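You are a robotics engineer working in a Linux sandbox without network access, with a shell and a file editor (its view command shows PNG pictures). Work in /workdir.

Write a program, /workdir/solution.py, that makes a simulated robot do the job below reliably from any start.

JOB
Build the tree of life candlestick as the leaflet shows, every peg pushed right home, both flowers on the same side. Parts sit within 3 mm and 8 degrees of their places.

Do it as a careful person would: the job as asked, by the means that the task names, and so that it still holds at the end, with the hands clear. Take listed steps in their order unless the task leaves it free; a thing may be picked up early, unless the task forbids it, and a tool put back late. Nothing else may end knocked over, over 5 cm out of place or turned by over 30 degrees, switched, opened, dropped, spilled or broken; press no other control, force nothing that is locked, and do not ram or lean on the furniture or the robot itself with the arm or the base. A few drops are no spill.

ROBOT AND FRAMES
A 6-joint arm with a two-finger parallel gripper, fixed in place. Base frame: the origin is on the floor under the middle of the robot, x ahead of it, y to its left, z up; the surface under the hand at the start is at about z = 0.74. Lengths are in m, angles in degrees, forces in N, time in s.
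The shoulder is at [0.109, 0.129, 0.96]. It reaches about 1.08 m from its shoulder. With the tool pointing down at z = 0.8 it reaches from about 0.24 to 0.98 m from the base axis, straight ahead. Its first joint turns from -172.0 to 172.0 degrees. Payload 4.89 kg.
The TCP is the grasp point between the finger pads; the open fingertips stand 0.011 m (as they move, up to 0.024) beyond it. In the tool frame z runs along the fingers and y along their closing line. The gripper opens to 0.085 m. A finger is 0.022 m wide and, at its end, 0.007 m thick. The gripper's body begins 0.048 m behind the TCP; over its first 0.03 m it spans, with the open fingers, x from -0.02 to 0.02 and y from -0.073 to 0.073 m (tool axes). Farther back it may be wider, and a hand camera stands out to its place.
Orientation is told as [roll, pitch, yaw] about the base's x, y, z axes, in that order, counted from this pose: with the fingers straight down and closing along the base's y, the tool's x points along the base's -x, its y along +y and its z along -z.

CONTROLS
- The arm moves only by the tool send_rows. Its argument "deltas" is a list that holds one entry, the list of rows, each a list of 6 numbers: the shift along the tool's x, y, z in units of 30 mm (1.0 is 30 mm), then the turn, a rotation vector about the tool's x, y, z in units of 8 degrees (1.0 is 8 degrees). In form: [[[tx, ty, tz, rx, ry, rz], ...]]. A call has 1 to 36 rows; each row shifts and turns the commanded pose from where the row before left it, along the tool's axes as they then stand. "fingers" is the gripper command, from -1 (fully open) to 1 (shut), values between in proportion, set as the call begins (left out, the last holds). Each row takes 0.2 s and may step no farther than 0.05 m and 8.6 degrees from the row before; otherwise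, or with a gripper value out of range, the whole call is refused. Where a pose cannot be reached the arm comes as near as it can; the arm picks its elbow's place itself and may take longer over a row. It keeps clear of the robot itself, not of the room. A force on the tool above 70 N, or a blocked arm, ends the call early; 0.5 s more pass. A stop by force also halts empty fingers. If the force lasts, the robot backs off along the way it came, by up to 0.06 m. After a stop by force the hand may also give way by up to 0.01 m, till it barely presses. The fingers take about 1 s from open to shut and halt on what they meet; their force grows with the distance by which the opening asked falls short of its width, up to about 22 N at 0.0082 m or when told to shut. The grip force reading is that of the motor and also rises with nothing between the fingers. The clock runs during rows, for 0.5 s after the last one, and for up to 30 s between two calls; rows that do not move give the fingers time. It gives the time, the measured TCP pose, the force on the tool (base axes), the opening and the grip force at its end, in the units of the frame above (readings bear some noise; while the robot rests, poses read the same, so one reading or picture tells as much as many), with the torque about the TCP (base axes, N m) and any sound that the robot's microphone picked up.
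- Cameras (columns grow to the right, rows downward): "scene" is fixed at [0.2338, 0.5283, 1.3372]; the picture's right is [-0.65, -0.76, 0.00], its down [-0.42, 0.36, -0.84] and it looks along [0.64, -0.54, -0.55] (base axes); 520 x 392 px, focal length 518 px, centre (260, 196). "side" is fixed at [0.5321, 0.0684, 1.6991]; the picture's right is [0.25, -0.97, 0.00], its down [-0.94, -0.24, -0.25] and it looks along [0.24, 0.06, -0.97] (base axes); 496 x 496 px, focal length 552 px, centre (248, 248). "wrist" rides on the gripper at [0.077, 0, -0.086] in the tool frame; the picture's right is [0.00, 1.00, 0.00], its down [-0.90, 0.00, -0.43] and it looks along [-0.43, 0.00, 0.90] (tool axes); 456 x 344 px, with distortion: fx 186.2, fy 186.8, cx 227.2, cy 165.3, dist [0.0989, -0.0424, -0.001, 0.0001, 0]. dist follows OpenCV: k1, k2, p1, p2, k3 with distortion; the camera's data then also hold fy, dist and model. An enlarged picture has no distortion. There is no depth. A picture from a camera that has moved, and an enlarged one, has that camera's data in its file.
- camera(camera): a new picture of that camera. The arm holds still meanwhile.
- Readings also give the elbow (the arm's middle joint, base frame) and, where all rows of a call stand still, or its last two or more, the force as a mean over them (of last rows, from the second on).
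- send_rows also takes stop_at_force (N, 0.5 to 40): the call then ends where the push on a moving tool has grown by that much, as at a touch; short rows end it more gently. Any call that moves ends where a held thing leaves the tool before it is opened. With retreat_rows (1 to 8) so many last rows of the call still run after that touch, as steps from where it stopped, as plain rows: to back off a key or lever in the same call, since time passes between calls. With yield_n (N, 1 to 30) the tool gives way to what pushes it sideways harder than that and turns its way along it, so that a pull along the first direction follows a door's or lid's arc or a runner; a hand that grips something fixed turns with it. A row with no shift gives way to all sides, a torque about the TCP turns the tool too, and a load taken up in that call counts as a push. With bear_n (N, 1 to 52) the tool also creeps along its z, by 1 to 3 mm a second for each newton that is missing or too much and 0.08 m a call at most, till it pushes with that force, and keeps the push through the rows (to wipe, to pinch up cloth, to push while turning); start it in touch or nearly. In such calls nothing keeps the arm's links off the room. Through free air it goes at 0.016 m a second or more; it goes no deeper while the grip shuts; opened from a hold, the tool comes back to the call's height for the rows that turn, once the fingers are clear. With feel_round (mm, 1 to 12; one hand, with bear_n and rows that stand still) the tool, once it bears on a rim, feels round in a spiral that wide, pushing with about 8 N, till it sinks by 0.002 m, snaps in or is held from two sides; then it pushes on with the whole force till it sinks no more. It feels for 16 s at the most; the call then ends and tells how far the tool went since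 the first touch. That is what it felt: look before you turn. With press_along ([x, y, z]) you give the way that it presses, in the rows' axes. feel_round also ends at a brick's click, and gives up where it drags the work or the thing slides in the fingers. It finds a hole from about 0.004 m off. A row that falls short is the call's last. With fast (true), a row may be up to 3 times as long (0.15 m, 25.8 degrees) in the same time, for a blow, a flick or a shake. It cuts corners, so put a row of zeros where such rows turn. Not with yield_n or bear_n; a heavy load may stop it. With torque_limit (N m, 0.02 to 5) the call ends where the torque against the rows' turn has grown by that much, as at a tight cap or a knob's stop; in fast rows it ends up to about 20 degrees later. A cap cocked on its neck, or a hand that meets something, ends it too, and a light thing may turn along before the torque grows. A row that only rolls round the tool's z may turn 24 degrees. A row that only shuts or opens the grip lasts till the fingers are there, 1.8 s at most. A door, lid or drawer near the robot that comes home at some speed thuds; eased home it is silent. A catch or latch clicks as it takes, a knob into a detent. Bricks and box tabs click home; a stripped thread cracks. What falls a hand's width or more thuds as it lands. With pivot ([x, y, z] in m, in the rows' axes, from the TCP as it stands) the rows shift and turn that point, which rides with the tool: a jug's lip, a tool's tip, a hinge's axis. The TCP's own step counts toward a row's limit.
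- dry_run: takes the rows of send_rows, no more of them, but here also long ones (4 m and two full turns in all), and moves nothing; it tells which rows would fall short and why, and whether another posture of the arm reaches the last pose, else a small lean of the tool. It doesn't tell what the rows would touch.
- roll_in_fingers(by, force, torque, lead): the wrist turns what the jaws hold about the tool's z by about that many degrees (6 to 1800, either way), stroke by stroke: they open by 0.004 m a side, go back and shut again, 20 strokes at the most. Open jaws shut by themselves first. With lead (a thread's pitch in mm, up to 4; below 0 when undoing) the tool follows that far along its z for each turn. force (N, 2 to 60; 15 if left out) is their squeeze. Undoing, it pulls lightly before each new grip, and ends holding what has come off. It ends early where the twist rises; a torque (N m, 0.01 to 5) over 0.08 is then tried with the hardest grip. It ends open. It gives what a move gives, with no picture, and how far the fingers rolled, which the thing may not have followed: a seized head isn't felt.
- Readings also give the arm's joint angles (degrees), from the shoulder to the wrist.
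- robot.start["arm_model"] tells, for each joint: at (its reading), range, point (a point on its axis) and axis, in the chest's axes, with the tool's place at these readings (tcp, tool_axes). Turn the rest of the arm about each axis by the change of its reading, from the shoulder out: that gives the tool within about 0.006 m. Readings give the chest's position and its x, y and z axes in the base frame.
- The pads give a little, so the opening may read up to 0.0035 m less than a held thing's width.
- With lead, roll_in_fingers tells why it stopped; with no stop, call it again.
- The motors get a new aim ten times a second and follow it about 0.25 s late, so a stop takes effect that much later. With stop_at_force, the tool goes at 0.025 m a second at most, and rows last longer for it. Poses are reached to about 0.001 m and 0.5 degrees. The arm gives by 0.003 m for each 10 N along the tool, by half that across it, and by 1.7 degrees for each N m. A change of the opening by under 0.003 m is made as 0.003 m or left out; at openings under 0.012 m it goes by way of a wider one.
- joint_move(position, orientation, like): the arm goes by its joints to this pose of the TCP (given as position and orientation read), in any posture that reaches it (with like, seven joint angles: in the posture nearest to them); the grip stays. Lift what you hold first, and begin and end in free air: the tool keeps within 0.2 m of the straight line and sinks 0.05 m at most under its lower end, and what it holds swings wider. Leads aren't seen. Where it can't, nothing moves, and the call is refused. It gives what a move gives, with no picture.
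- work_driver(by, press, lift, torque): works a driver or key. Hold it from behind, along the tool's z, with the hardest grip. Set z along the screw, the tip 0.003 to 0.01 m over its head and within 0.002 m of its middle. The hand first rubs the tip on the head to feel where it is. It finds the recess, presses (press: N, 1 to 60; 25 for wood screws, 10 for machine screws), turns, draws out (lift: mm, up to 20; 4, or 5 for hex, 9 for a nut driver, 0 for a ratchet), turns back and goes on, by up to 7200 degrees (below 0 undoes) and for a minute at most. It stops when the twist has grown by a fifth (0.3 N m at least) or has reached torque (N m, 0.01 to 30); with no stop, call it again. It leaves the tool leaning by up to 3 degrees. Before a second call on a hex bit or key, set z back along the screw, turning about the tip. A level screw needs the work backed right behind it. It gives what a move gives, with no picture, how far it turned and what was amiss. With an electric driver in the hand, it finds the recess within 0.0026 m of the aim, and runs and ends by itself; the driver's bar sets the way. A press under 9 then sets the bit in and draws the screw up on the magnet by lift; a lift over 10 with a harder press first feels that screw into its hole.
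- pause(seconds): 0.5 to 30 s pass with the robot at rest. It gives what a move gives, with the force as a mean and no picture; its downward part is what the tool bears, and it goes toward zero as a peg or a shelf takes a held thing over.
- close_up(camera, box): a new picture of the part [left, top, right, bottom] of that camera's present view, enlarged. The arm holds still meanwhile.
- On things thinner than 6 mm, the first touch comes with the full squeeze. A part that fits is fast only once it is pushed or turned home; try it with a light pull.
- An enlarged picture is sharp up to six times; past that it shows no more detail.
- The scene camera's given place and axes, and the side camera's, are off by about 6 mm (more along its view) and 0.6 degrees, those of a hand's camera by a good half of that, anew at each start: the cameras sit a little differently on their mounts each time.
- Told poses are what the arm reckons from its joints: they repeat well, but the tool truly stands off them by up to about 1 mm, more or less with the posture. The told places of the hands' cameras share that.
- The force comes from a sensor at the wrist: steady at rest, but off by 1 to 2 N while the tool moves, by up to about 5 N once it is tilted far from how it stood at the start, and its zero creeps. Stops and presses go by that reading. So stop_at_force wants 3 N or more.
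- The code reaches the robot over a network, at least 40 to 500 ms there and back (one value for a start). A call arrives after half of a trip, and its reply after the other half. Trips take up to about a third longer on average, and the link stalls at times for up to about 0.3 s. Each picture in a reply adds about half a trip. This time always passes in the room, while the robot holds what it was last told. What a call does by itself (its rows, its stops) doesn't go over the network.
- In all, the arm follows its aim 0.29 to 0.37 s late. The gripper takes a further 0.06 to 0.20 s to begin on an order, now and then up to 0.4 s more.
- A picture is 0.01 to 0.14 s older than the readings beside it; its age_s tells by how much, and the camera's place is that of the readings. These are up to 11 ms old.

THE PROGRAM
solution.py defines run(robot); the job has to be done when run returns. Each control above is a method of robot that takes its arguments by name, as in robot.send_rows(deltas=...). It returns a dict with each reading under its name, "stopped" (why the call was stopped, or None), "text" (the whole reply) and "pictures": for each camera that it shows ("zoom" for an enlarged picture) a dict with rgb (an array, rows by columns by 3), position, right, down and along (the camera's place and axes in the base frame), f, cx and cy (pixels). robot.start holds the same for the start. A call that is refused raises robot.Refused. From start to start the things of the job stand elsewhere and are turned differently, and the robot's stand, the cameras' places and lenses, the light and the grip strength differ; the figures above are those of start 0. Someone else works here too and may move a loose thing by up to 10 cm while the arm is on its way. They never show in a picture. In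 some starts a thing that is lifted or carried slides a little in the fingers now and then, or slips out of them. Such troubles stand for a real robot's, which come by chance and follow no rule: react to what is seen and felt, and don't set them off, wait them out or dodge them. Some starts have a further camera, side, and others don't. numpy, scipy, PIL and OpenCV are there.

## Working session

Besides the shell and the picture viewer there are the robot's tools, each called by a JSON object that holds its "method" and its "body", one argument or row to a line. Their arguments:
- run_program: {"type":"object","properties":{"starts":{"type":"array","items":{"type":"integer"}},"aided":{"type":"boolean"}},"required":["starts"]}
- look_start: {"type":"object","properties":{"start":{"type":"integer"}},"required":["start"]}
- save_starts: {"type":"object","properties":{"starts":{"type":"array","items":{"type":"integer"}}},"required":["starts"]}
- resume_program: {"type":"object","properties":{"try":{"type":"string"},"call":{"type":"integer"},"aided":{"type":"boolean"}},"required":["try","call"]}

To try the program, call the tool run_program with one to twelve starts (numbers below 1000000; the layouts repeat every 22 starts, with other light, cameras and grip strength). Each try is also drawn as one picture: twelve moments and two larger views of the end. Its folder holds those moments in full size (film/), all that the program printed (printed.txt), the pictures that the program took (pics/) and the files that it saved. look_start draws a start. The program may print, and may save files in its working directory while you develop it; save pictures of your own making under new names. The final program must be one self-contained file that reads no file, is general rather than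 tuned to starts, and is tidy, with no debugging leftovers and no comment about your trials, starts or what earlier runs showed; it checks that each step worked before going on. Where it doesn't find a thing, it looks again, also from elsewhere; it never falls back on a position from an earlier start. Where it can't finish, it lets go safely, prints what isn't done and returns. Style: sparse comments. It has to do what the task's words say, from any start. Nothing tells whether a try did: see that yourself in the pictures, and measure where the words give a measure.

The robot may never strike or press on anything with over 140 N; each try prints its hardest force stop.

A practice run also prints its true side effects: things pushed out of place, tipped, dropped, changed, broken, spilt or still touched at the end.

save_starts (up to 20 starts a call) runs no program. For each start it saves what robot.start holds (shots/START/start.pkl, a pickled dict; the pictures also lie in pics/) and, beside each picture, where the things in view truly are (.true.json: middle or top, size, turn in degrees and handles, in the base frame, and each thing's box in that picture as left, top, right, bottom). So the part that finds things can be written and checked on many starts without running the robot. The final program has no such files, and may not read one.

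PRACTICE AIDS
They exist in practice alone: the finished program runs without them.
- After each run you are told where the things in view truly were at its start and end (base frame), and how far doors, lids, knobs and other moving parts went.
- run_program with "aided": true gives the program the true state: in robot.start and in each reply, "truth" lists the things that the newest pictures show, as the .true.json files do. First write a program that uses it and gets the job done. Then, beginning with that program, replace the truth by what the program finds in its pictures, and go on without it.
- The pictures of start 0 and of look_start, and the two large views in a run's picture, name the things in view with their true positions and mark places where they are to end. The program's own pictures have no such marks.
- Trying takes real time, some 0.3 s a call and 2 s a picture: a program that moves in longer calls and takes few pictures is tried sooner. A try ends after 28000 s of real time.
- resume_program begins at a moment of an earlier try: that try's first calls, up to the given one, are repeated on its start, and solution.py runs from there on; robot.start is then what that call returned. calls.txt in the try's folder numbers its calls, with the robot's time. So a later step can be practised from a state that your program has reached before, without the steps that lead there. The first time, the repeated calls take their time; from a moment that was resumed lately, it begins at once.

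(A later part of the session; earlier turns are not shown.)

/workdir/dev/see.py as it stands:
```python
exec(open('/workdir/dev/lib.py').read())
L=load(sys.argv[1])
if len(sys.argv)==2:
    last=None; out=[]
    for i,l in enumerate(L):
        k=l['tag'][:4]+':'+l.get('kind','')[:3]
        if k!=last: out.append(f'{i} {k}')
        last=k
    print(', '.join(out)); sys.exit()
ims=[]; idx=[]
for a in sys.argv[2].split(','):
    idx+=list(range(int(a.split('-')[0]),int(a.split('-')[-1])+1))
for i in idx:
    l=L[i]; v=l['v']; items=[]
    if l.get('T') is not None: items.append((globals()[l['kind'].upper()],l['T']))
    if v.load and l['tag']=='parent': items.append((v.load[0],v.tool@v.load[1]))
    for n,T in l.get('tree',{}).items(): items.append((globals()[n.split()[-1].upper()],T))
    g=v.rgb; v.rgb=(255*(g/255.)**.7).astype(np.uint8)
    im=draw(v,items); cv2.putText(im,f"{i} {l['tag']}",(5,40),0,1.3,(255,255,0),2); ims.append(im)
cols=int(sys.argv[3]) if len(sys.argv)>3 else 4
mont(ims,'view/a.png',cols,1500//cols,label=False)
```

{"method": "run_program", "body": {
  "starts": [0,1,3],
  "aided": true
}}

```text
start 0: the program ran to its end; ended at 923 s after 645 calls; force stops 0; side effects: none; picture: runs/022_start0/film.png
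truly, at the start (base frame, m): candlestick foot middle [0.895, 0.129, 0.755], turned -50.0 degrees; clay trunk middle [0.518, 0.148, 0.802], turned 68.0 degrees; clay bough middle [0.656, 0.247, 0.784], turned 49.0 degrees; clay wreath middle [0.727, 0.24, 0.809], turned 49.0 degrees; clay bird middle [0.712, 0.066, 0.758], turned -152.0 degrees; candle socket middle [0.74, -0.085, 0.753], turned -97.0 degrees; candle middle [0.98, 0.063, 0.78], turned -40.0 degrees; clay flower middle [0.85, 0.045, 0.754], turned -134.0 degrees; candle socket middle [0.765, -0.014, 0.753], turned 61.0 degrees; candle middle [1.02, 0.03, 0.78], turned -40.0 degrees; clay flower middle [0.786, -0.127, 0.754], turned 58.0 degrees; pegged painting block middle [0.678, 0.227, 0.756], turned -41.0 degrees
truly, at the end (base frame, m): candlestick foot middle [0.905, 0.134, 0.755], turned -73.0 degrees; clay trunk middle [0.905, 0.134, 0.814], turned 107.0 degrees; clay bough middle [0.905, 0.134, 0.852], turned -78.0 degrees; clay wreath middle [0.727, 0.24, 0.809], turned 49.0 degrees; clay bird middle [0.712, 0.066, 0.758], turned -152.0 degrees; candle socket middle [0.74, -0.085, 0.753], turned -97.0 degrees; candle middle [0.98, 0.063, 0.78], turned -40.0 degrees; clay flower middle [0.885, 0.167, 0.843], turned -105.0 degrees; candle socket middle [0.765, -0.014, 0.753], turned 61.0 degrees; candle middle [1.02, 0.03, 0.78], turned -40.0 degrees; clay flower middle [0.786, -0.127, 0.754], turned 58.0 degrees
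truly, parts that move: brown mailer right inner wall turns from 90 (shut) to 0 (open) degrees: 0 at the start, 0 to 0 on the way, 0 at the end; brown mailer right wall top turns from 90 (shut) to 0 (open) degrees: 0 at the start, 0 to 0 on the way, 0 at the end
the left flower is not pinched home. | not home: trunk, bough, left flower. | no trunk is found. | no trunk is found. | no trunk is found. | no trunk is found. | no trunk is found. | no trunk is found. | no trunk is found. | no trunk is found. | no trunk is found. | no trunk is found. | no trunk is found. | no trunk is found. | LEFT ['trunk', 'bough', 'left flower', 'right flower', 'wreath', 'left socket', 'right socket', 'left candle', 'right candle', 'bird'] JAM 6 SLID 2

start 1: the program ran to its end; ended at 965 s after 642 calls; force stops 0; side effects: none; picture: runs/022_start1/film.png
truly, at the start (base frame, m): candlestick foot middle [0.803, 0.136, 0.755], turned -110.0 degrees; clay trunk middle [0.71, -0.033, 0.802], turned -30.0 degrees; clay bough middle [0.564, 0.189, 0.784], turned 69.0 degrees; clay wreath middle [0.633, 0.208, 0.809], turned 69.0 degrees; clay bird middle [0.691, 0.098, 0.758], turned 178.0 degrees; candle socket middle [0.663, 0.039, 0.753], turned -144.0 degrees; candle middle [0.96, 0.079, 0.78], turned -33.0 degrees; clay flower middle [0.799, -0.087, 0.754], turned -89.0 degrees; candle socket middle [0.608, -0.06, 0.753], turned 75.0 degrees; candle middle [1.004, 0.051, 0.78], turned -33.0 degrees; clay flower middle [0.704, -0.154, 0.754], turned 54.0 degrees; incense packet middle [0.442, 0.223, 0.749], turned 41.0 degrees; clay ash dish middle [0.516, 0.297, 0.748], turned -45.0 degrees; brown mailer right inner wall middle [0.392, 0.322, 0.741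], turned to 0.0 degrees (shut 90.0, open 0.0); brown mailer right wall top middle [0.368, 0.347, 0.741], turned to 0.0 degrees (shut 90.0, open 0.0); brown mailer right outer wall middle [0.343, 0.371, 0.741], turned to -0.0 degrees (shut 90.0, open 0.0)
truly, at the end (base frame, m): candlestick foot middle [0.807, 0.132, 0.755], turned -131.0 degrees; clay trunk middle [0.808, 0.132, 0.814], turned -133.0 degrees; clay bough middle [0.808, 0.132, 0.852], turned -134.0 degrees; clay wreath middle [0.633, 0.208, 0.809], turned 69.0 degrees; clay bird middle [0.691, 0.098, 0.758], turned 178.0 degrees; candle socket middle [0.663, 0.039, 0.753], turned -144.0 degrees; candle middle [0.96, 0.079, 0.78], turned -33.0 degrees; clay flower middle [0.799, -0.087, 0.754], turned -89.0 degrees; candle socket middle [0.608, -0.06, 0.753], turned 75.0 degrees; candle middle [1.004, 0.051, 0.78], turned -33.0 degrees; clay flower middle [0.827, 0.164, 0.844], turned -130.0 degrees
truly, parts that move: brown mailer right inner wall turns from 90 (shut) to 0 (open) degrees: 0 at the start, 0 to 0 on the way, 0 at the end; brown mailer right wall top turns from 90 (shut) to 0 (open) degrees: 0 at the start, 0 to 0 on the way, 0 at the end; brown mailer right outer wall turns from 90 (shut) to 0 (open) degrees: -0 at the start, -0 to -0 on the way, -0 at the end
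the left flower is not pinched home. | not home: trunk, bough, left flower. | no trunk is found. | no trunk is found. | no trunk is found. | no trunk is found. | no trunk is found. | no trunk is found. | no trunk is found. | no trunk is found. | no trunk is found. | no trunk is found. | no trunk is found. | no trunk is found. | LEFT ['trunk', 'bough', 'left flower', 'right flower', 'wreath', 'left socket', 'right socket', 'left candle', 'right candle', 'bird'] JAM 6 SLID 1

start 3: the program ran to its end; ended at 3469 s after 2074 calls; force stops 0; side effects: none; picture: runs/022_start3/film.png
truly, at the start (base frame, m): candlestick foot middle [0.707, 0.097, 0.755], turned 106.0 degrees; clay trunk middle [0.581, 0.319, 0.802], turned 60.0 degrees; clay bough middle [0.584, 0.227, 0.784], turned 42.0 degrees; clay wreath middle [0.654, 0.213, 0.809], turned 42.0 degrees; clay bird middle [0.698, -0.109, 0.758], turned 28.0 degrees; candle socket middle [0.751, 0.206, 0.753], turned 28.0 degrees; candle middle [0.874, 0.041, 0.78], turned -45.0 degrees; clay flower middle [0.822, 0.056, 0.754], turned -141.0 degrees; candle socket middle [0.603, -0.053, 0.753], turned 167.0 degrees; candle middle [0.911, 0.004, 0.78], turned -45.0 degrees; clay flower middle [0.812, -0.164, 0.754], turned -108.0 degrees; pegged painting block middle [0.604, 0.205, 0.756], turned -48.0 degrees; clay ash dish middle [0.481, 0.332, 0.748], turned -45.0 degrees; incense packet middle [0.407, 0.258, 0.749], turned 41.0 degrees; brown mailer right inner wall middle [0.356, 0.358, 0.741], turned to 0.0 degrees (shut 90.0, open 0.0); brown mailer right wall top middle [0.332, 0.382, 0.741], turned to 0.0 degrees (shut 90.0, open 0.0)
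truly, at the end (base frame, m): candlestick foot middle [0.707, 0.097, 0.755], turned 106.0 degrees; clay trunk middle [0.707, 0.098, 0.814], turned -74.0 degrees; clay bough middle [0.707, 0.097, 0.852], turned 105.0 degrees; clay wreath middle [0.707, 0.097, 0.903], turned 106.0 degrees; clay bird middle [0.698, -0.109, 0.758], turned 28.0 degrees; candle socket middle [0.591, 0.4, 0.753], turned 141.0 degrees; candle middle [0.874, 0.041, 0.78], turned -45.0 degrees; clay flower middle [0.71, 0.06, 0.844], turned 101.0 degrees; candle socket middle [0.69, 0.161, 0.876], turned 163.0 degrees; candle middle [0.911, 0.004, 0.78], turned -45.0 degrees; clay flower middle [0.691, 0.13, 0.844], turned 101.0 degrees
truly, parts that move: brown mailer right inner wall turns from 90 (shut) to 0 (open) degrees: 0 at the start, 0 to 0 on the way, 0 at the end; brown mailer right wall top turns from 90 (shut) to 0 (open) degrees: 0 at the start, 0 to 0 on the way, 0 at the end; brown mailer right lid wing turns from 90 (shut) to 0 (open) degrees: 0 at the start, 0 to 0 on the way, 0 at the end; brown mailer right back ear turns from 90 (shut) to 0 (open) degrees: 0 at the start, 0 to 0 on the way, 0 at the end
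the socket has moved. | the socket does not come to lie well. | the socket does not come to lie well. | the socket does not come to lie well. | the socket does not come to lie well. | the socket does not come to lie well. | the socket does not come to lie well. | the socket does not come to lie well. | the socket does not come to lie well. | the socket does not come to lie well. | not home: left socket. | the foot is not where it was. | the foot is not found. | the foot is not found. | LEFT ['left socket', 'right socket', 'left candle', 'right candle', 'bird'] JAM 4 SLID 2
```

```bash
cd /workdir; for s in 0 1; do echo "#### $s"; grep -n "" runs/022_start$s/out.txt | sed -n '/== left flower/,/no trunk/p' | grep -v "track\|survey" | cut -c1-150 | head -90; done
```

```text
#### 0
73:== left flower 267.5
74:  locate [850.7  45.3 739.9] z[ 0.1 -0.1] yaw 46.5 met 0.99 moved [ 0.5986 -0.2495  0.8851]
75:  grasp [-7.8  0.  38. ] z[36.8  0. ] yaw 180.0 lean 40 open 44 tool [845.4  39.6 777.9] z[25.3 26.8] yaw -133.6
76:   near met 0.84 0.82 [ 0.0091 -0.0615  0.0864] tool off [  0.4644   0.9499 -70.1273]
77:   near met 0.81 0.78 [-0.0758 -0.0483  0.1458] tool off [ -0.2199   0.4534 -29.5433]
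78:   near met 0.78 0.72 [-0.0526 -0.0345  0.1168] tool off [-0.009  -0.9413  0.0749]
79:   grip t=295.3 [845.4  39.6 778. ] aim-at [ 0.1 -0.3  0.4] F [ 0.5 -1.3  0.9] M [0.11, 0.14, 0.11] w 0.0259 22.1  
80:   held [ 0.1 -0.3 -0. ] z[-0.2  0.4] yaw 0.1  loose [ 1.  -0.4 -0.2] z[-1.6  0.6] yaw -0.0
82:   parent met 0.90 [0.4 0.3 0.1] z[-0.1  0.4] yaw -0.2
86:   miss [-0.  -0.1  0.4] z[-0.  0.] yaw 0.1
87:   inside -2.7 met 0.86 [0.9149 1.0558] [897.3 130.6 829.3] z[ 0.3 -0. ] yaw -53.9 [ 0.76 -2.02  1.66]
88:   inside -2.8 met 0.71 [0.5513 0.3011] [900.  132.8 829.4] z[0.5 0. ] yaw -54.8 [ 1.09 -1.98  1.03]
89:   JAM 0.0 0.0
90:   parent met 0.82 [-0.7 -1.7  0.7] z[-0.   0.9] yaw 0.2
92:   miss [ 0.   0.5 -0.4] z[ 0.  -0.1] yaw -0.1
94:   miss [-0.1  0.2 -0.5] z[-0.1  0.7] yaw 0.1
95:   inside -2.4 met 0.80 [ 1.8645 -0.6256] [900.4 134.5 830.1] z[1.5 0.8] yaw -56.5 [ 0.23 -1.95  1.63]
96:   inside -2.6 met 0.79 [2.2944 1.1812] [902.2 135.7 830.2] z[2.  0.7] yaw -59.5 [-0.1  -2.3   1.73]
97:   JAM 0.0012 0.0
98:   parent met 0.80 [-0.6 -2.1  0.1] z[-0.2  0.2] yaw 0.4
100:   miss [ 0.6 -0.4 -0.8] z[-0.1 -0.4] yaw -0.5
102:   miss [ 0.1 -0.3 -0.6] z[ 0.7 -0.9] yaw -0.4
103:   inside -1.2 met 0.79 [-1.6566  0.8959] [902.  136.4 830.4] z[2.3 1.2] yaw -59.9 [-0.36 -1.61  1.96]
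104:   inside -1.5 met 0.79 [-1.8474  0.7759] [903.8 137.7 830.3] z[2.6 1.5] yaw -62.6 [-1.4  -1.85  4.97]
105:   JAM -0.0012 0.0
106:   parent met 0.79 [ 0.4 -1.4  0.4] z[-0.1  0.3] yaw 0.9
108:   miss [ 0.4 -0.1 -0.7] z[-0.1 -0.2] yaw 0.1
110:   miss [ 0.3  0.1 -0.4] z[ 0.4 -0.5] yaw 0.3
112:   miss [-0.3 -0.1 -0.4] z[ 1.1 -0.4] yaw 0.2
113:   inside -1.9 met 0.81 [0.1021 1.8633] [904.4 137.8 830.7] z[3.  1.7] yaw -64.1 [ 0.39 -1.82  1.31]
114:   inside -2.1 met 0.81 [0.4537 2.3031] [906.6 139.9 830.6] z[3.2 1.8] yaw -67.7 [ 0.45 -1.76  1.95]
115:   JAM 0.0 0.0011
116:   parent met 0.86 [ 0.  -1.5  0.2] z[-0.1  0.1] yaw 0.2
118:   miss [ 0.5 -0.6  0.7] z[-0.1  0.1] yaw 0.1
120:   miss [0.2 0.1 0.8] z[ 0.6 -1. ] yaw 0.1
121:   inside -1.8 met 0.82 [ 0.3711 -0.2471] [907.6 140.6 830.8] z[3.2 1.9] yaw -69.8 [-0.02 -1.51  1.19]
122:   inside -2.2 met 0.89 [ 0.5933 -0.5592] [909.9 142.  830.6] z[3.4 1.8] yaw -72.9 [-0.58 -1.95  1.16]
123:   JAM 0.0 -0.0011
124:   parent met 0.87 [-0.1 -1.9 -0.1] z[0. 0.] yaw 0.6
126:   miss [ 0.4 -0.  -0. ] z[-0.2 -0.1] yaw -0.1
128:   miss [ 0.1 -0.  -0.2] z[0.6 0. ] yaw 0.1
129:   inside -2.2 met 0.86 [2.5287 0.4345] [911.  142.7 830.5] z[3.5 1.6] yaw -74.5 [-0.02 -1.1   1.48]
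130:   inside -2.5 met 0.88 [3.165  1.0353] [913.8 144.7 830.3] z[3.6 1.5] yaw -78.5 [-0.35 -1.54  0.99]
131:   JAM 0.0024 0.0
132:   parent met 0.86 [-0.2 -1.6 -0.1] z[0.3 0.2] yaw 0.9
134:   miss [ 3.5 -0.4 -0.8] z[-4.  -0.1] yaw -0.1
136:   miss [0.4 0.5 0.4] z[0.  0.2] yaw -0.0
138:   miss [0.5 0.1 0.3] z[0.6 0.8] yaw -0.2
139:   inside 0.5 met 0.75 [-2.2959  0.0828] [913.2 145.3 830.2] z[4.  1.2] yaw -75.9 [ 1.31 -1.99  0.19]
140:   inside 2.9 met 0.75 [-1.6508  0.4148] [913.2 144.9 830.2] z[4.2 1.1] yaw -76.6 [ 1.07 -1.59  0.74]
141:   inside 5.3 met 0.80 [-1.931  -0.0157] [913.2 144.9 830.2] z[4.4 1.1] yaw -76.8 [ 1.46 -1.65  0.44]
142:   inside 8.1 met 0.86 [-1.36   -0.0678] [913.5 145.2 830.2] z[4.6 1.1] yaw -77.2 [ 0.63 -1.16  0.09]
143:   inside 10.3 met 0.86 [-1.2129 -0.0223] [913.6 145.8 830.2] z[4.9 1. ] yaw -77.2 [ 0.95 -1.31 -0.09]
144:STOP t=432.5 [873.5 179.1 895. ] aim-at [0. 0. 0.] F [0.7 1.1 1.3] M [-0.11, 0.1, -0.05] w 0.0547 0.0 stopped in row 5: the force on the tool chan
145:   pinch t=440.1 [880.9 171.1 863.6] aim-at [-0.2 -0.6 -5.3] F [1.1 2.9 9. ] M [-0.16, 0.11, -0.09] w 0.0636 5.6  
146:   pinch t=447.4 [880.7 170.7 855.5] aim-at [-0.2 -0.8 -2.5] F [1.6 1.3 5.4] M [-0.08, 0.2, -0.09] w 0.0629 4.7  
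147:   pinch t=454.7 [880.7 170.5 857.4] aim-at [-0.2 -0.8 -1.6] F [0.5 0.3 3.2] M [0.0, 0.11, -0.1] w 0.0619 4.9  
148:   pinch t=462.0 [880.8 170.3 858.4] aim-at [ 0.4  0.1 -1.7] F [-0.2 -0.4  3.4] M [-0.03, 0.14, -0.12] w 0.0547 4.4  
149:   pinch t=468.7 [883.  171.9 858.3] aim-at [ 0.   0.3 -1.7] F [-0.7 -2.1  4.1] M [-0.07, 0.06, -0.07] w 0.0307 8.0  
150:   pinch t=475.1 [883.1 172.  858.3] aim-at [-0.1  0.2 -1.7] F [-0.2 -2.4  4.7] M [-0.09, 0.05, -0.06] w 0.0307 6.6  
151:Looking again: the left flower is not pinched home.
153:  check [905.5 134.7 739.6] z[-0. -0.] yaw -13.1 
154:     trunk 0.48 [ 0.7046  1.4781 -0.7908] 6.8
155:     bough 0.07 [-0.0213 -0.135  -0.6091] 0.7
156:  check [905.7 134.5 739.7] z[-0. -0.] yaw -13.2 
157:     trunk 0.58 [ 0.1665 -2.9543 -1.133 ] 30.5
158:Looking again: not home: trunk, bough, left flower.
160:== trunk 566.1
161:Looking again: no trunk is found.
#### 1
79:== left flower 280.9
80:  locate [ 705.3 -155.6  740.3] z[0. 0.] yaw -5.6 met 0.89 moved [ 0.1941 -0.4712  1.2787]
81:  grasp [-10.6   0.   36.4] z[43.9  0. ] yaw 180.0 lean 50 open 44 tool [ 700.9 -145.9  776.7] z[ 18.1 -40. ] yaw 114.4
82:   near met 0.54 0.54 [-0.3685  0.1403 -0.3163] tool off [  0.1524   0.3008 -70.8717]
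83:   near met 0.48 0.43 [-0.5735  0.4928 -0.1056] tool off [ -0.1202  -0.0452 -30.0088]
84:   near met 0.46 0.39 [-0.7296  0.7082  0.0215] tool off [ 0.195  -0.1709  0.4709]
85:   grip t=312.5 [ 700.1 -145.3  777.5] aim-at [ 0.6 -1.2 -0.9] F [-0.4 -0.2  2.2] M [0.23, 0.1, 0.01] w 0.0261 40.6  
86:   held [ 0.  -0.2  0.2] z[-0.1  0. ] yaw -0.2  loose [-1.5 -0.2  0.2] z[-1.8  0.1] yaw -0.3
88:   parent met 0.97 [-0.4 -0.7  0. ] z[0.2 0.2] yaw -0.2
92:   miss [ 0.2  0.8 -0.1] z[ 0.1 -0.1] yaw -0.1
94:   miss [-0.2 -0.1 -0.2] z[0.4 1.2] yaw -0.1
95:   inside -1.8 met 0.99 [-0.9686  0.1124] [804.7 135.  830.4] z[-0.4  0.2] yaw -115.8 [-0.6  -0.23 -0.25]
96:   inside -2.3 met 0.88 [0.2451 0.9818] [808.5 133.3 830.4] z[-0.   0.1] yaw -116.7 [-0.37 -0.57  0.59]
97:   JAM 0.0 0.0
98:   parent met 0.98 [-0.2 -1.5  0. ] z[-0.2  1.2] yaw 0.9
100:   miss [-0.1 -0.1 -0.3] z[ 0.  -0.1] yaw -0.5
101:   inside -2.3 met 0.88 [1.4443 0.644 ] [809.8 133.5 830.4] z[ 1.5 -0.6] yaw -117.6 [-0.64  0.32  0.77]
102:   inside -2.3 met 0.88 [0.4706 1.8241] [812.2 133.  830.4] z[ 1.9 -1.1] yaw -120.5 [-0.88 -0.2   0.48]
103:   JAM 0.0012 0.0
104:   parent met 0.89 [-0.4 -1.8 -0.2] z[-0.2  0.2] yaw 0.5
106:   miss [-0.8 -0.5  0. ] z[ 0.4 -0.1] yaw -0.1
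108:   miss [-0.   0.2  0.2] z[-1.  -0.9] yaw 0.4
109:   inside -1.3 met 0.89 [-1.7271 -0.0058] [812.9 133.4 830.2] z[ 2.5 -1.1] yaw -120.9 [-1.66  0.51  2.62]
110:   inside -1.4 met 0.89 [-1.7704  0.384 ] [815.3 132.9 830.1] z[ 2.9 -1.4] yaw -123.7 [-1.92  1.05  4.67]
111:   JAM -0.0012 0.0
112:   parent met 0.86 [-0.3 -0.6  0.1] z[-0.1  0.2] yaw 0.9
114:   miss [-0.4 -0.1 -0.2] z[0. 0.] yaw 0.1
116:   miss [ 0.1 -0.2 -0.2] z[-0.3 -0.2] yaw 0.4
117:   inside -2.1 met 0.89 [0.5956 1.2162] [816.7 131.9 830.2] z[ 2.9 -1.9] yaw -125.7 [-0.59  0.01  0.24]
118:   inside -2.0 met 0.87 [-0.2558  2.2387] [819.3 131.  830.2] z[ 2.6 -2.3] yaw -129.0 [-0.75  0.55  0.72]
119:   JAM 0.0 0.0011
120:   parent met 0.89 [-0.1 -1.8 -0.1] z[-0.1 -0.6] yaw 0.3
122:   miss [ 0.3 -0.3  0.1] z[-0.3 -0.5] yaw 0.0
124:   miss [ 0.  -0.2 -0.1] z[ 0.5 -0.6] yaw 0.1
125:   inside -1.8 met 0.86 [-0.761  -0.4723] [820.2 130.8 830.1] z[ 2.3 -2.2] yaw -129.8 [-0.51  0.33  0.54]
126:   inside -1.9 met 0.88 [-0.2676  1.0141] [822.6 129.9 830. ] z[ 2.3 -2.3] yaw -133.0 [-0.43 -0.01  0.73]
127:   JAM 0.0 -0.0011
128:   parent met 0.90 [-0.4 -2.2 -0.1] z[-0.  -0.6] yaw 0.6
130:   miss [-0.2  0.4 -0.1] z[ 0.3 -0.2] yaw 0.1
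132:   miss [-0.  0. -0.] z[-0.1  0.4] yaw 0.1
133:   inside -2.2 met 0.87 [ 2.2949 -0.1217] [823.1 130.  830. ] z[ 2.  -2.2] yaw -133.4 [-0.38 -0.08  1.26]
134:   inside -2.2 met 0.85 [2.2929 1.3583] [825.5 128.8 830. ] z[ 1.8 -2.6] yaw -136.6 [-0.4   0.47  0.81]
135:   JAM 0.0024 0.0
136:   parent met 0.89 [ 0.  -1.9 -0.2] z[-0.1 -0.5] yaw 0.5
138:   miss [ 0.3 -0.2  0. ] z[0.2 0. ] yaw 0.3
140:   miss [ 0.2  0.  -0. ] z[ 0.4 -0.5] yaw 0.3
141:   inside 4.4 met 0.89 [-2.3934 -0.0738] [822.2 132.2 830. ] z[ 1.3 -1.8] yaw -137.9 [ 0.04 -0.27  0.56]
142:   inside 6.4 met 0.89 [-2.5891 -0.1184] [823.3 131.3 830. ] z[ 1.1 -1.5] yaw -137.8 [-0.26 -0.1   0.14]
143:   inside 9.0 met 0.87 [-2.5359 -0.0969] [823.7 130.6 830. ] z[ 1.  -1.5] yaw -137.5 [0.16 0.09 0.53]
144:   inside 10.8 met 0.89 [-2.7941  0.2289] [824.  130.6 830. ] z[ 1.1 -1.6] yaw -137.1 [ 0.08 -0.44  0.45]
145:STOP t=442.8 [828.3 167.3 872.6] aim-at [0. 0. 0.] F [0.  0.  1.8] M [0.03, -0.04, 0.02] w 0.0543 0.1 stopped in row 10: the force on the tool cha
146:   pinch t=445.8 [832.1 168.3 871.2] aim-at [ -4.1  -0.7 -12.5] F [ 7.4  1.9 19.4] M [-0.04, -0.53, 0.21] w 0.0483 7.0  
147:   pinch t=454.1 [823.5 167.4 849.7] aim-at [-0.  -0.5 -3.5] F [ 1.6 -0.2  5.4] M [-0.01, 0.09, 0.04] w 0.0447 2.7  
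148:   pinch t=457.3 [827.9 167.8 856.7] aim-at [ 0.2 -0.7 -1.5] F [-0.7 -0.4  3.3] M [0.13, 0.03, -0.01] w 0.0396 0.4  
149:   pinch t=464.8 [828.5 167.1 858.4] aim-at [ 0.6 -0.5 -1.2] F [-0.5  0.6  3.5] M [0.02, 0.08, -0.04] w 0.0372 5.4  
150:   pinch t=472.3 [830.2 166.4 858.9] aim-at [ 0.7 -0.2 -1.5] F [-0.8  0.7  2.6] M [0.06, 0.07, -0.01] w 0.0321 5.9  
151:   pinch t=474.4 [830.4 166.8 858.7] aim-at [ 0.5 -0.6 -1.3] F [-1.9  0.6  2.6] M [0.08, 0.16, -0.04] w 0.0321 24.9  
152:Looking again: the left flower is not pinched home.
154:  check [808.5 131.6 739.4] z[-0. -0.] yaw -101.4 
155:     trunk 0.57 [0.9241 2.3201 0.1856] 25.7
156:  check [808.6 131.3 739.7] z[-0. -0.] yaw -101.5 
157:     trunk 0.55 [-0.5926  0.0816 -0.2742] 25.5
158:Looking again: not home: trunk, bough, left flower.
160:== trunk 563.6
161:Looking again: no trunk is found.
```

```bash
cd /workdir && sed -n 73,96p runs/022_start0/out.txt | cut -c1-150; sed -n 79,96p runs/022_start1/out.txt | cut -c1-150; python3 dev/see.py 022_start1 | cut -c1-600; python3 dev/see.py 022_start0 | cut -c1-600
```

```text
== left flower 267.5
  locate [850.7  45.3 739.9] z[ 0.1 -0.1] yaw 46.5 met 0.99 moved [ 0.5986 -0.2495  0.8851]
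  grasp [-7.8  0.  38. ] z[36.8  0. ] yaw 180.0 lean 40 open 44 tool [845.4  39.6 777.9] z[25.3 26.8] yaw -133.6
   near met 0.84 0.82 [ 0.0091 -0.0615  0.0864] tool off [  0.4644   0.9499 -70.1273]
   near met 0.81 0.78 [-0.0758 -0.0483  0.1458] tool off [ -0.2199   0.4534 -29.5433]
   near met 0.78 0.72 [-0.0526 -0.0345  0.1168] tool off [-0.009  -0.9413  0.0749]
   grip t=295.3 [845.4  39.6 778. ] aim-at [ 0.1 -0.3  0.4] F [ 0.5 -1.3  0.9] M [0.11, 0.14, 0.11] w 0.0259 22.1  
   held [ 0.1 -0.3 -0. ] z[-0.2  0.4] yaw 0.1  loose [ 1.  -0.4 -0.2] z[-1.6  0.6] yaw -0.0
   track met 0.89 across -0.21 along -1.89 [-0.2  4.6  0.3] SLID tip [20.6   0.18 31.96]
   parent met 0.90 [0.4 0.3 0.1] z[-0.1  0.4] yaw -0.2
   track met 0.89 across -0.04 along -0.70 [0.1 0.5 0.1] tip [20.6   0.19 31.96]
   track met 0.89 across -0.04 along -0.54 [0.2 0.6 0.2] tip [20.59  0.18 31.96]
   track met 0.89 across -0.03 along -0.36 [0.3 0.2 0.1] tip [20.57  0.17 31.95]
   miss [-0.  -0.1  0.4] z[-0.  0.] yaw 0.1
   inside -2.7 met 0.86 [0.9149 1.0558] [897.3 130.6 829.3] z[ 0.3 -0. ] yaw -53.9 [ 0.76 -2.02  1.66]
   inside -2.8 met 0.71 [0.5513 0.3011] [900.  132.8 829.4] z[0.5 0. ] yaw -54.8 [ 1.09 -1.98  1.03]
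   JAM 0.0 0.0
   parent met 0.82 [-0.7 -1.7  0.7] z[-0.   0.9] yaw 0.2
   track met 0.90 across -0.02 along 0.08 [0.  0.4 0.2] tip [20.59  0.17 31.97]
   miss [ 0.   0.5 -0.4] z[ 0.  -0.1] yaw -0.1
   track met 0.88 across -0.00 along 0.30 [0.  0.3 0.1] tip [20.58  0.16 31.96]
   miss [-0.1  0.2 -0.5] z[-0.1  0.7] yaw 0.1
   inside -2.4 met 0.80 [ 1.8645 -0.6256] [900.4 134.5 830.1] z[1.5 0.8] yaw -56.5 [ 0.23 -1.95  1.63]
   inside -2.6 met 0.79 [2.2944 1.1812] [902.2 135.7 830.2] z[2.  0.7] yaw -59.5 [-0.1  -2.3   1.73]
== left flower 280.9
  locate [ 705.3 -155.6  740.3] z[0. 0.] yaw -5.6 met 0.89 moved [ 0.1941 -0.4712  1.2787]
  grasp [-10.6   0.   36.4] z[43.9  0. ] yaw 180.0 lean 50 open 44 tool [ 700.9 -145.9  776.7] z[ 18.1 -40. ] yaw 114.4
   near met 0.54 0.54 [-0.3685  0.1403 -0.3163] tool off [  0.1524   0.3008 -70.8717]
   near met 0.48 0.43 [-0.5735  0.4928 -0.1056] tool off [ -0.1202  -0.0452 -30.0088]
   near met 0.46 0.39 [-0.7296  0.7082  0.0215] tool off [ 0.195  -0.1709  0.4709]
   grip t=312.5 [ 700.1 -145.3  777.5] aim-at [ 0.6 -1.2 -0.9] F [-0.4 -0.2  2.2] M [0.23, 0.1, 0.01] w 0.0261 40.6  
   held [ 0.  -0.2  0.2] z[-0.1  0. ] yaw -0.2  loose [-1.5 -0.2  0.2] z[-1.8  0.1] yaw -0.3
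   track met 0.86 across -0.04 along -1.07 [-0.   4.1  0.2] SLID tip [22.87  0.13 30.19]
   parent met 0.97 [-0.4 -0.7  0. ] z[0.2 0.2] yaw -0.2
   track met 0.87 across -0.07 along -1.80 [-0.   0.6  0. ] tip [22.87  0.12 30.18]
   track met 0.87 across -0.07 along -1.66 [0.  0.5 0. ] tip [22.86  0.12 30.18]
   track met 0.87 across -0.05 along -1.27 [ 0.1  0.3 -0. ] tip [22.86  0.12 30.18]
   miss [ 0.2  0.8 -0.1] z[ 0.1 -0.1] yaw -0.1
   track met 0.87 across -0.04 along -1.15 [ 0.1  0.3 -0. ] tip [22.85  0.12 30.18]
   miss [-0.2 -0.1 -0.2] z[0.4 1.2] yaw -0.1
   inside -1.8 met 0.99 [-0.9686  0.1124] [804.7 135.  830.4] z[-0.4  0.2] yaw -115.8 [-0.6  -0.23 -0.25]
   inside -2.3 met 0.88 [0.2451 0.9818] [808.5 133.3 830.4] z[-0.   0.1] yaw -116.7 [-0.37 -0.57  0.59]
0 pan:, 4 dots:, 10 loca:tru, 12 appr:tru, 15 grip:tru, 16 trac:tru, 17 pare:foo, 20 trac:tru, 25 tree:, 27 loca:bou, 29 appr:bou, 32 grip:bou, 33 trac:bou, 34 pare:tru, 37 trac:bou, 42 tree:, 44 loca:flo, 46 appr:flo, 49 grip:flo, 50 trac:flo, 51 pare:bou, 53 trac:flo, 57 pare:bou, 60 trac:flo, 61 pare:bou, 64 trac:flo, 66 pare:bou, 69 trac:flo, 71 pare:bou, 74 trac:flo, 76 pare:bou, 79 trac:flo, 81 pare:bou, 84 trac:flo, 86 pare:bou, 90 pan:, 94 tree:, 98 pan:
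0 pan:, 4 dots:, 10 loca:tru, 12 appr:tru, 15 grip:tru, 16 trac:tru, 17 pare:foo, 20 trac:tru, 23 tree:, 25 loca:bou, 27 appr:bou, 30 grip:bou, 31 trac:bou, 32 pare:tru, 35 trac:bou, 38 tree:, 40 loca:flo, 42 appr:flo, 45 grip:flo, 46 trac:flo, 47 pare:bou, 50 trac:flo, 53 pare:bou, 56 trac:flo, 58 pare:bou, 61 trac:flo, 63 pare:bou, 66 trac:flo, 69 pare:bou, 72 trac:flo, 74 pare:bou, 77 trac:flo, 79 pare:bou, 82 trac:flo, 85 pare:bou, 90 pan:, 94 tree:, 98 pan:
```

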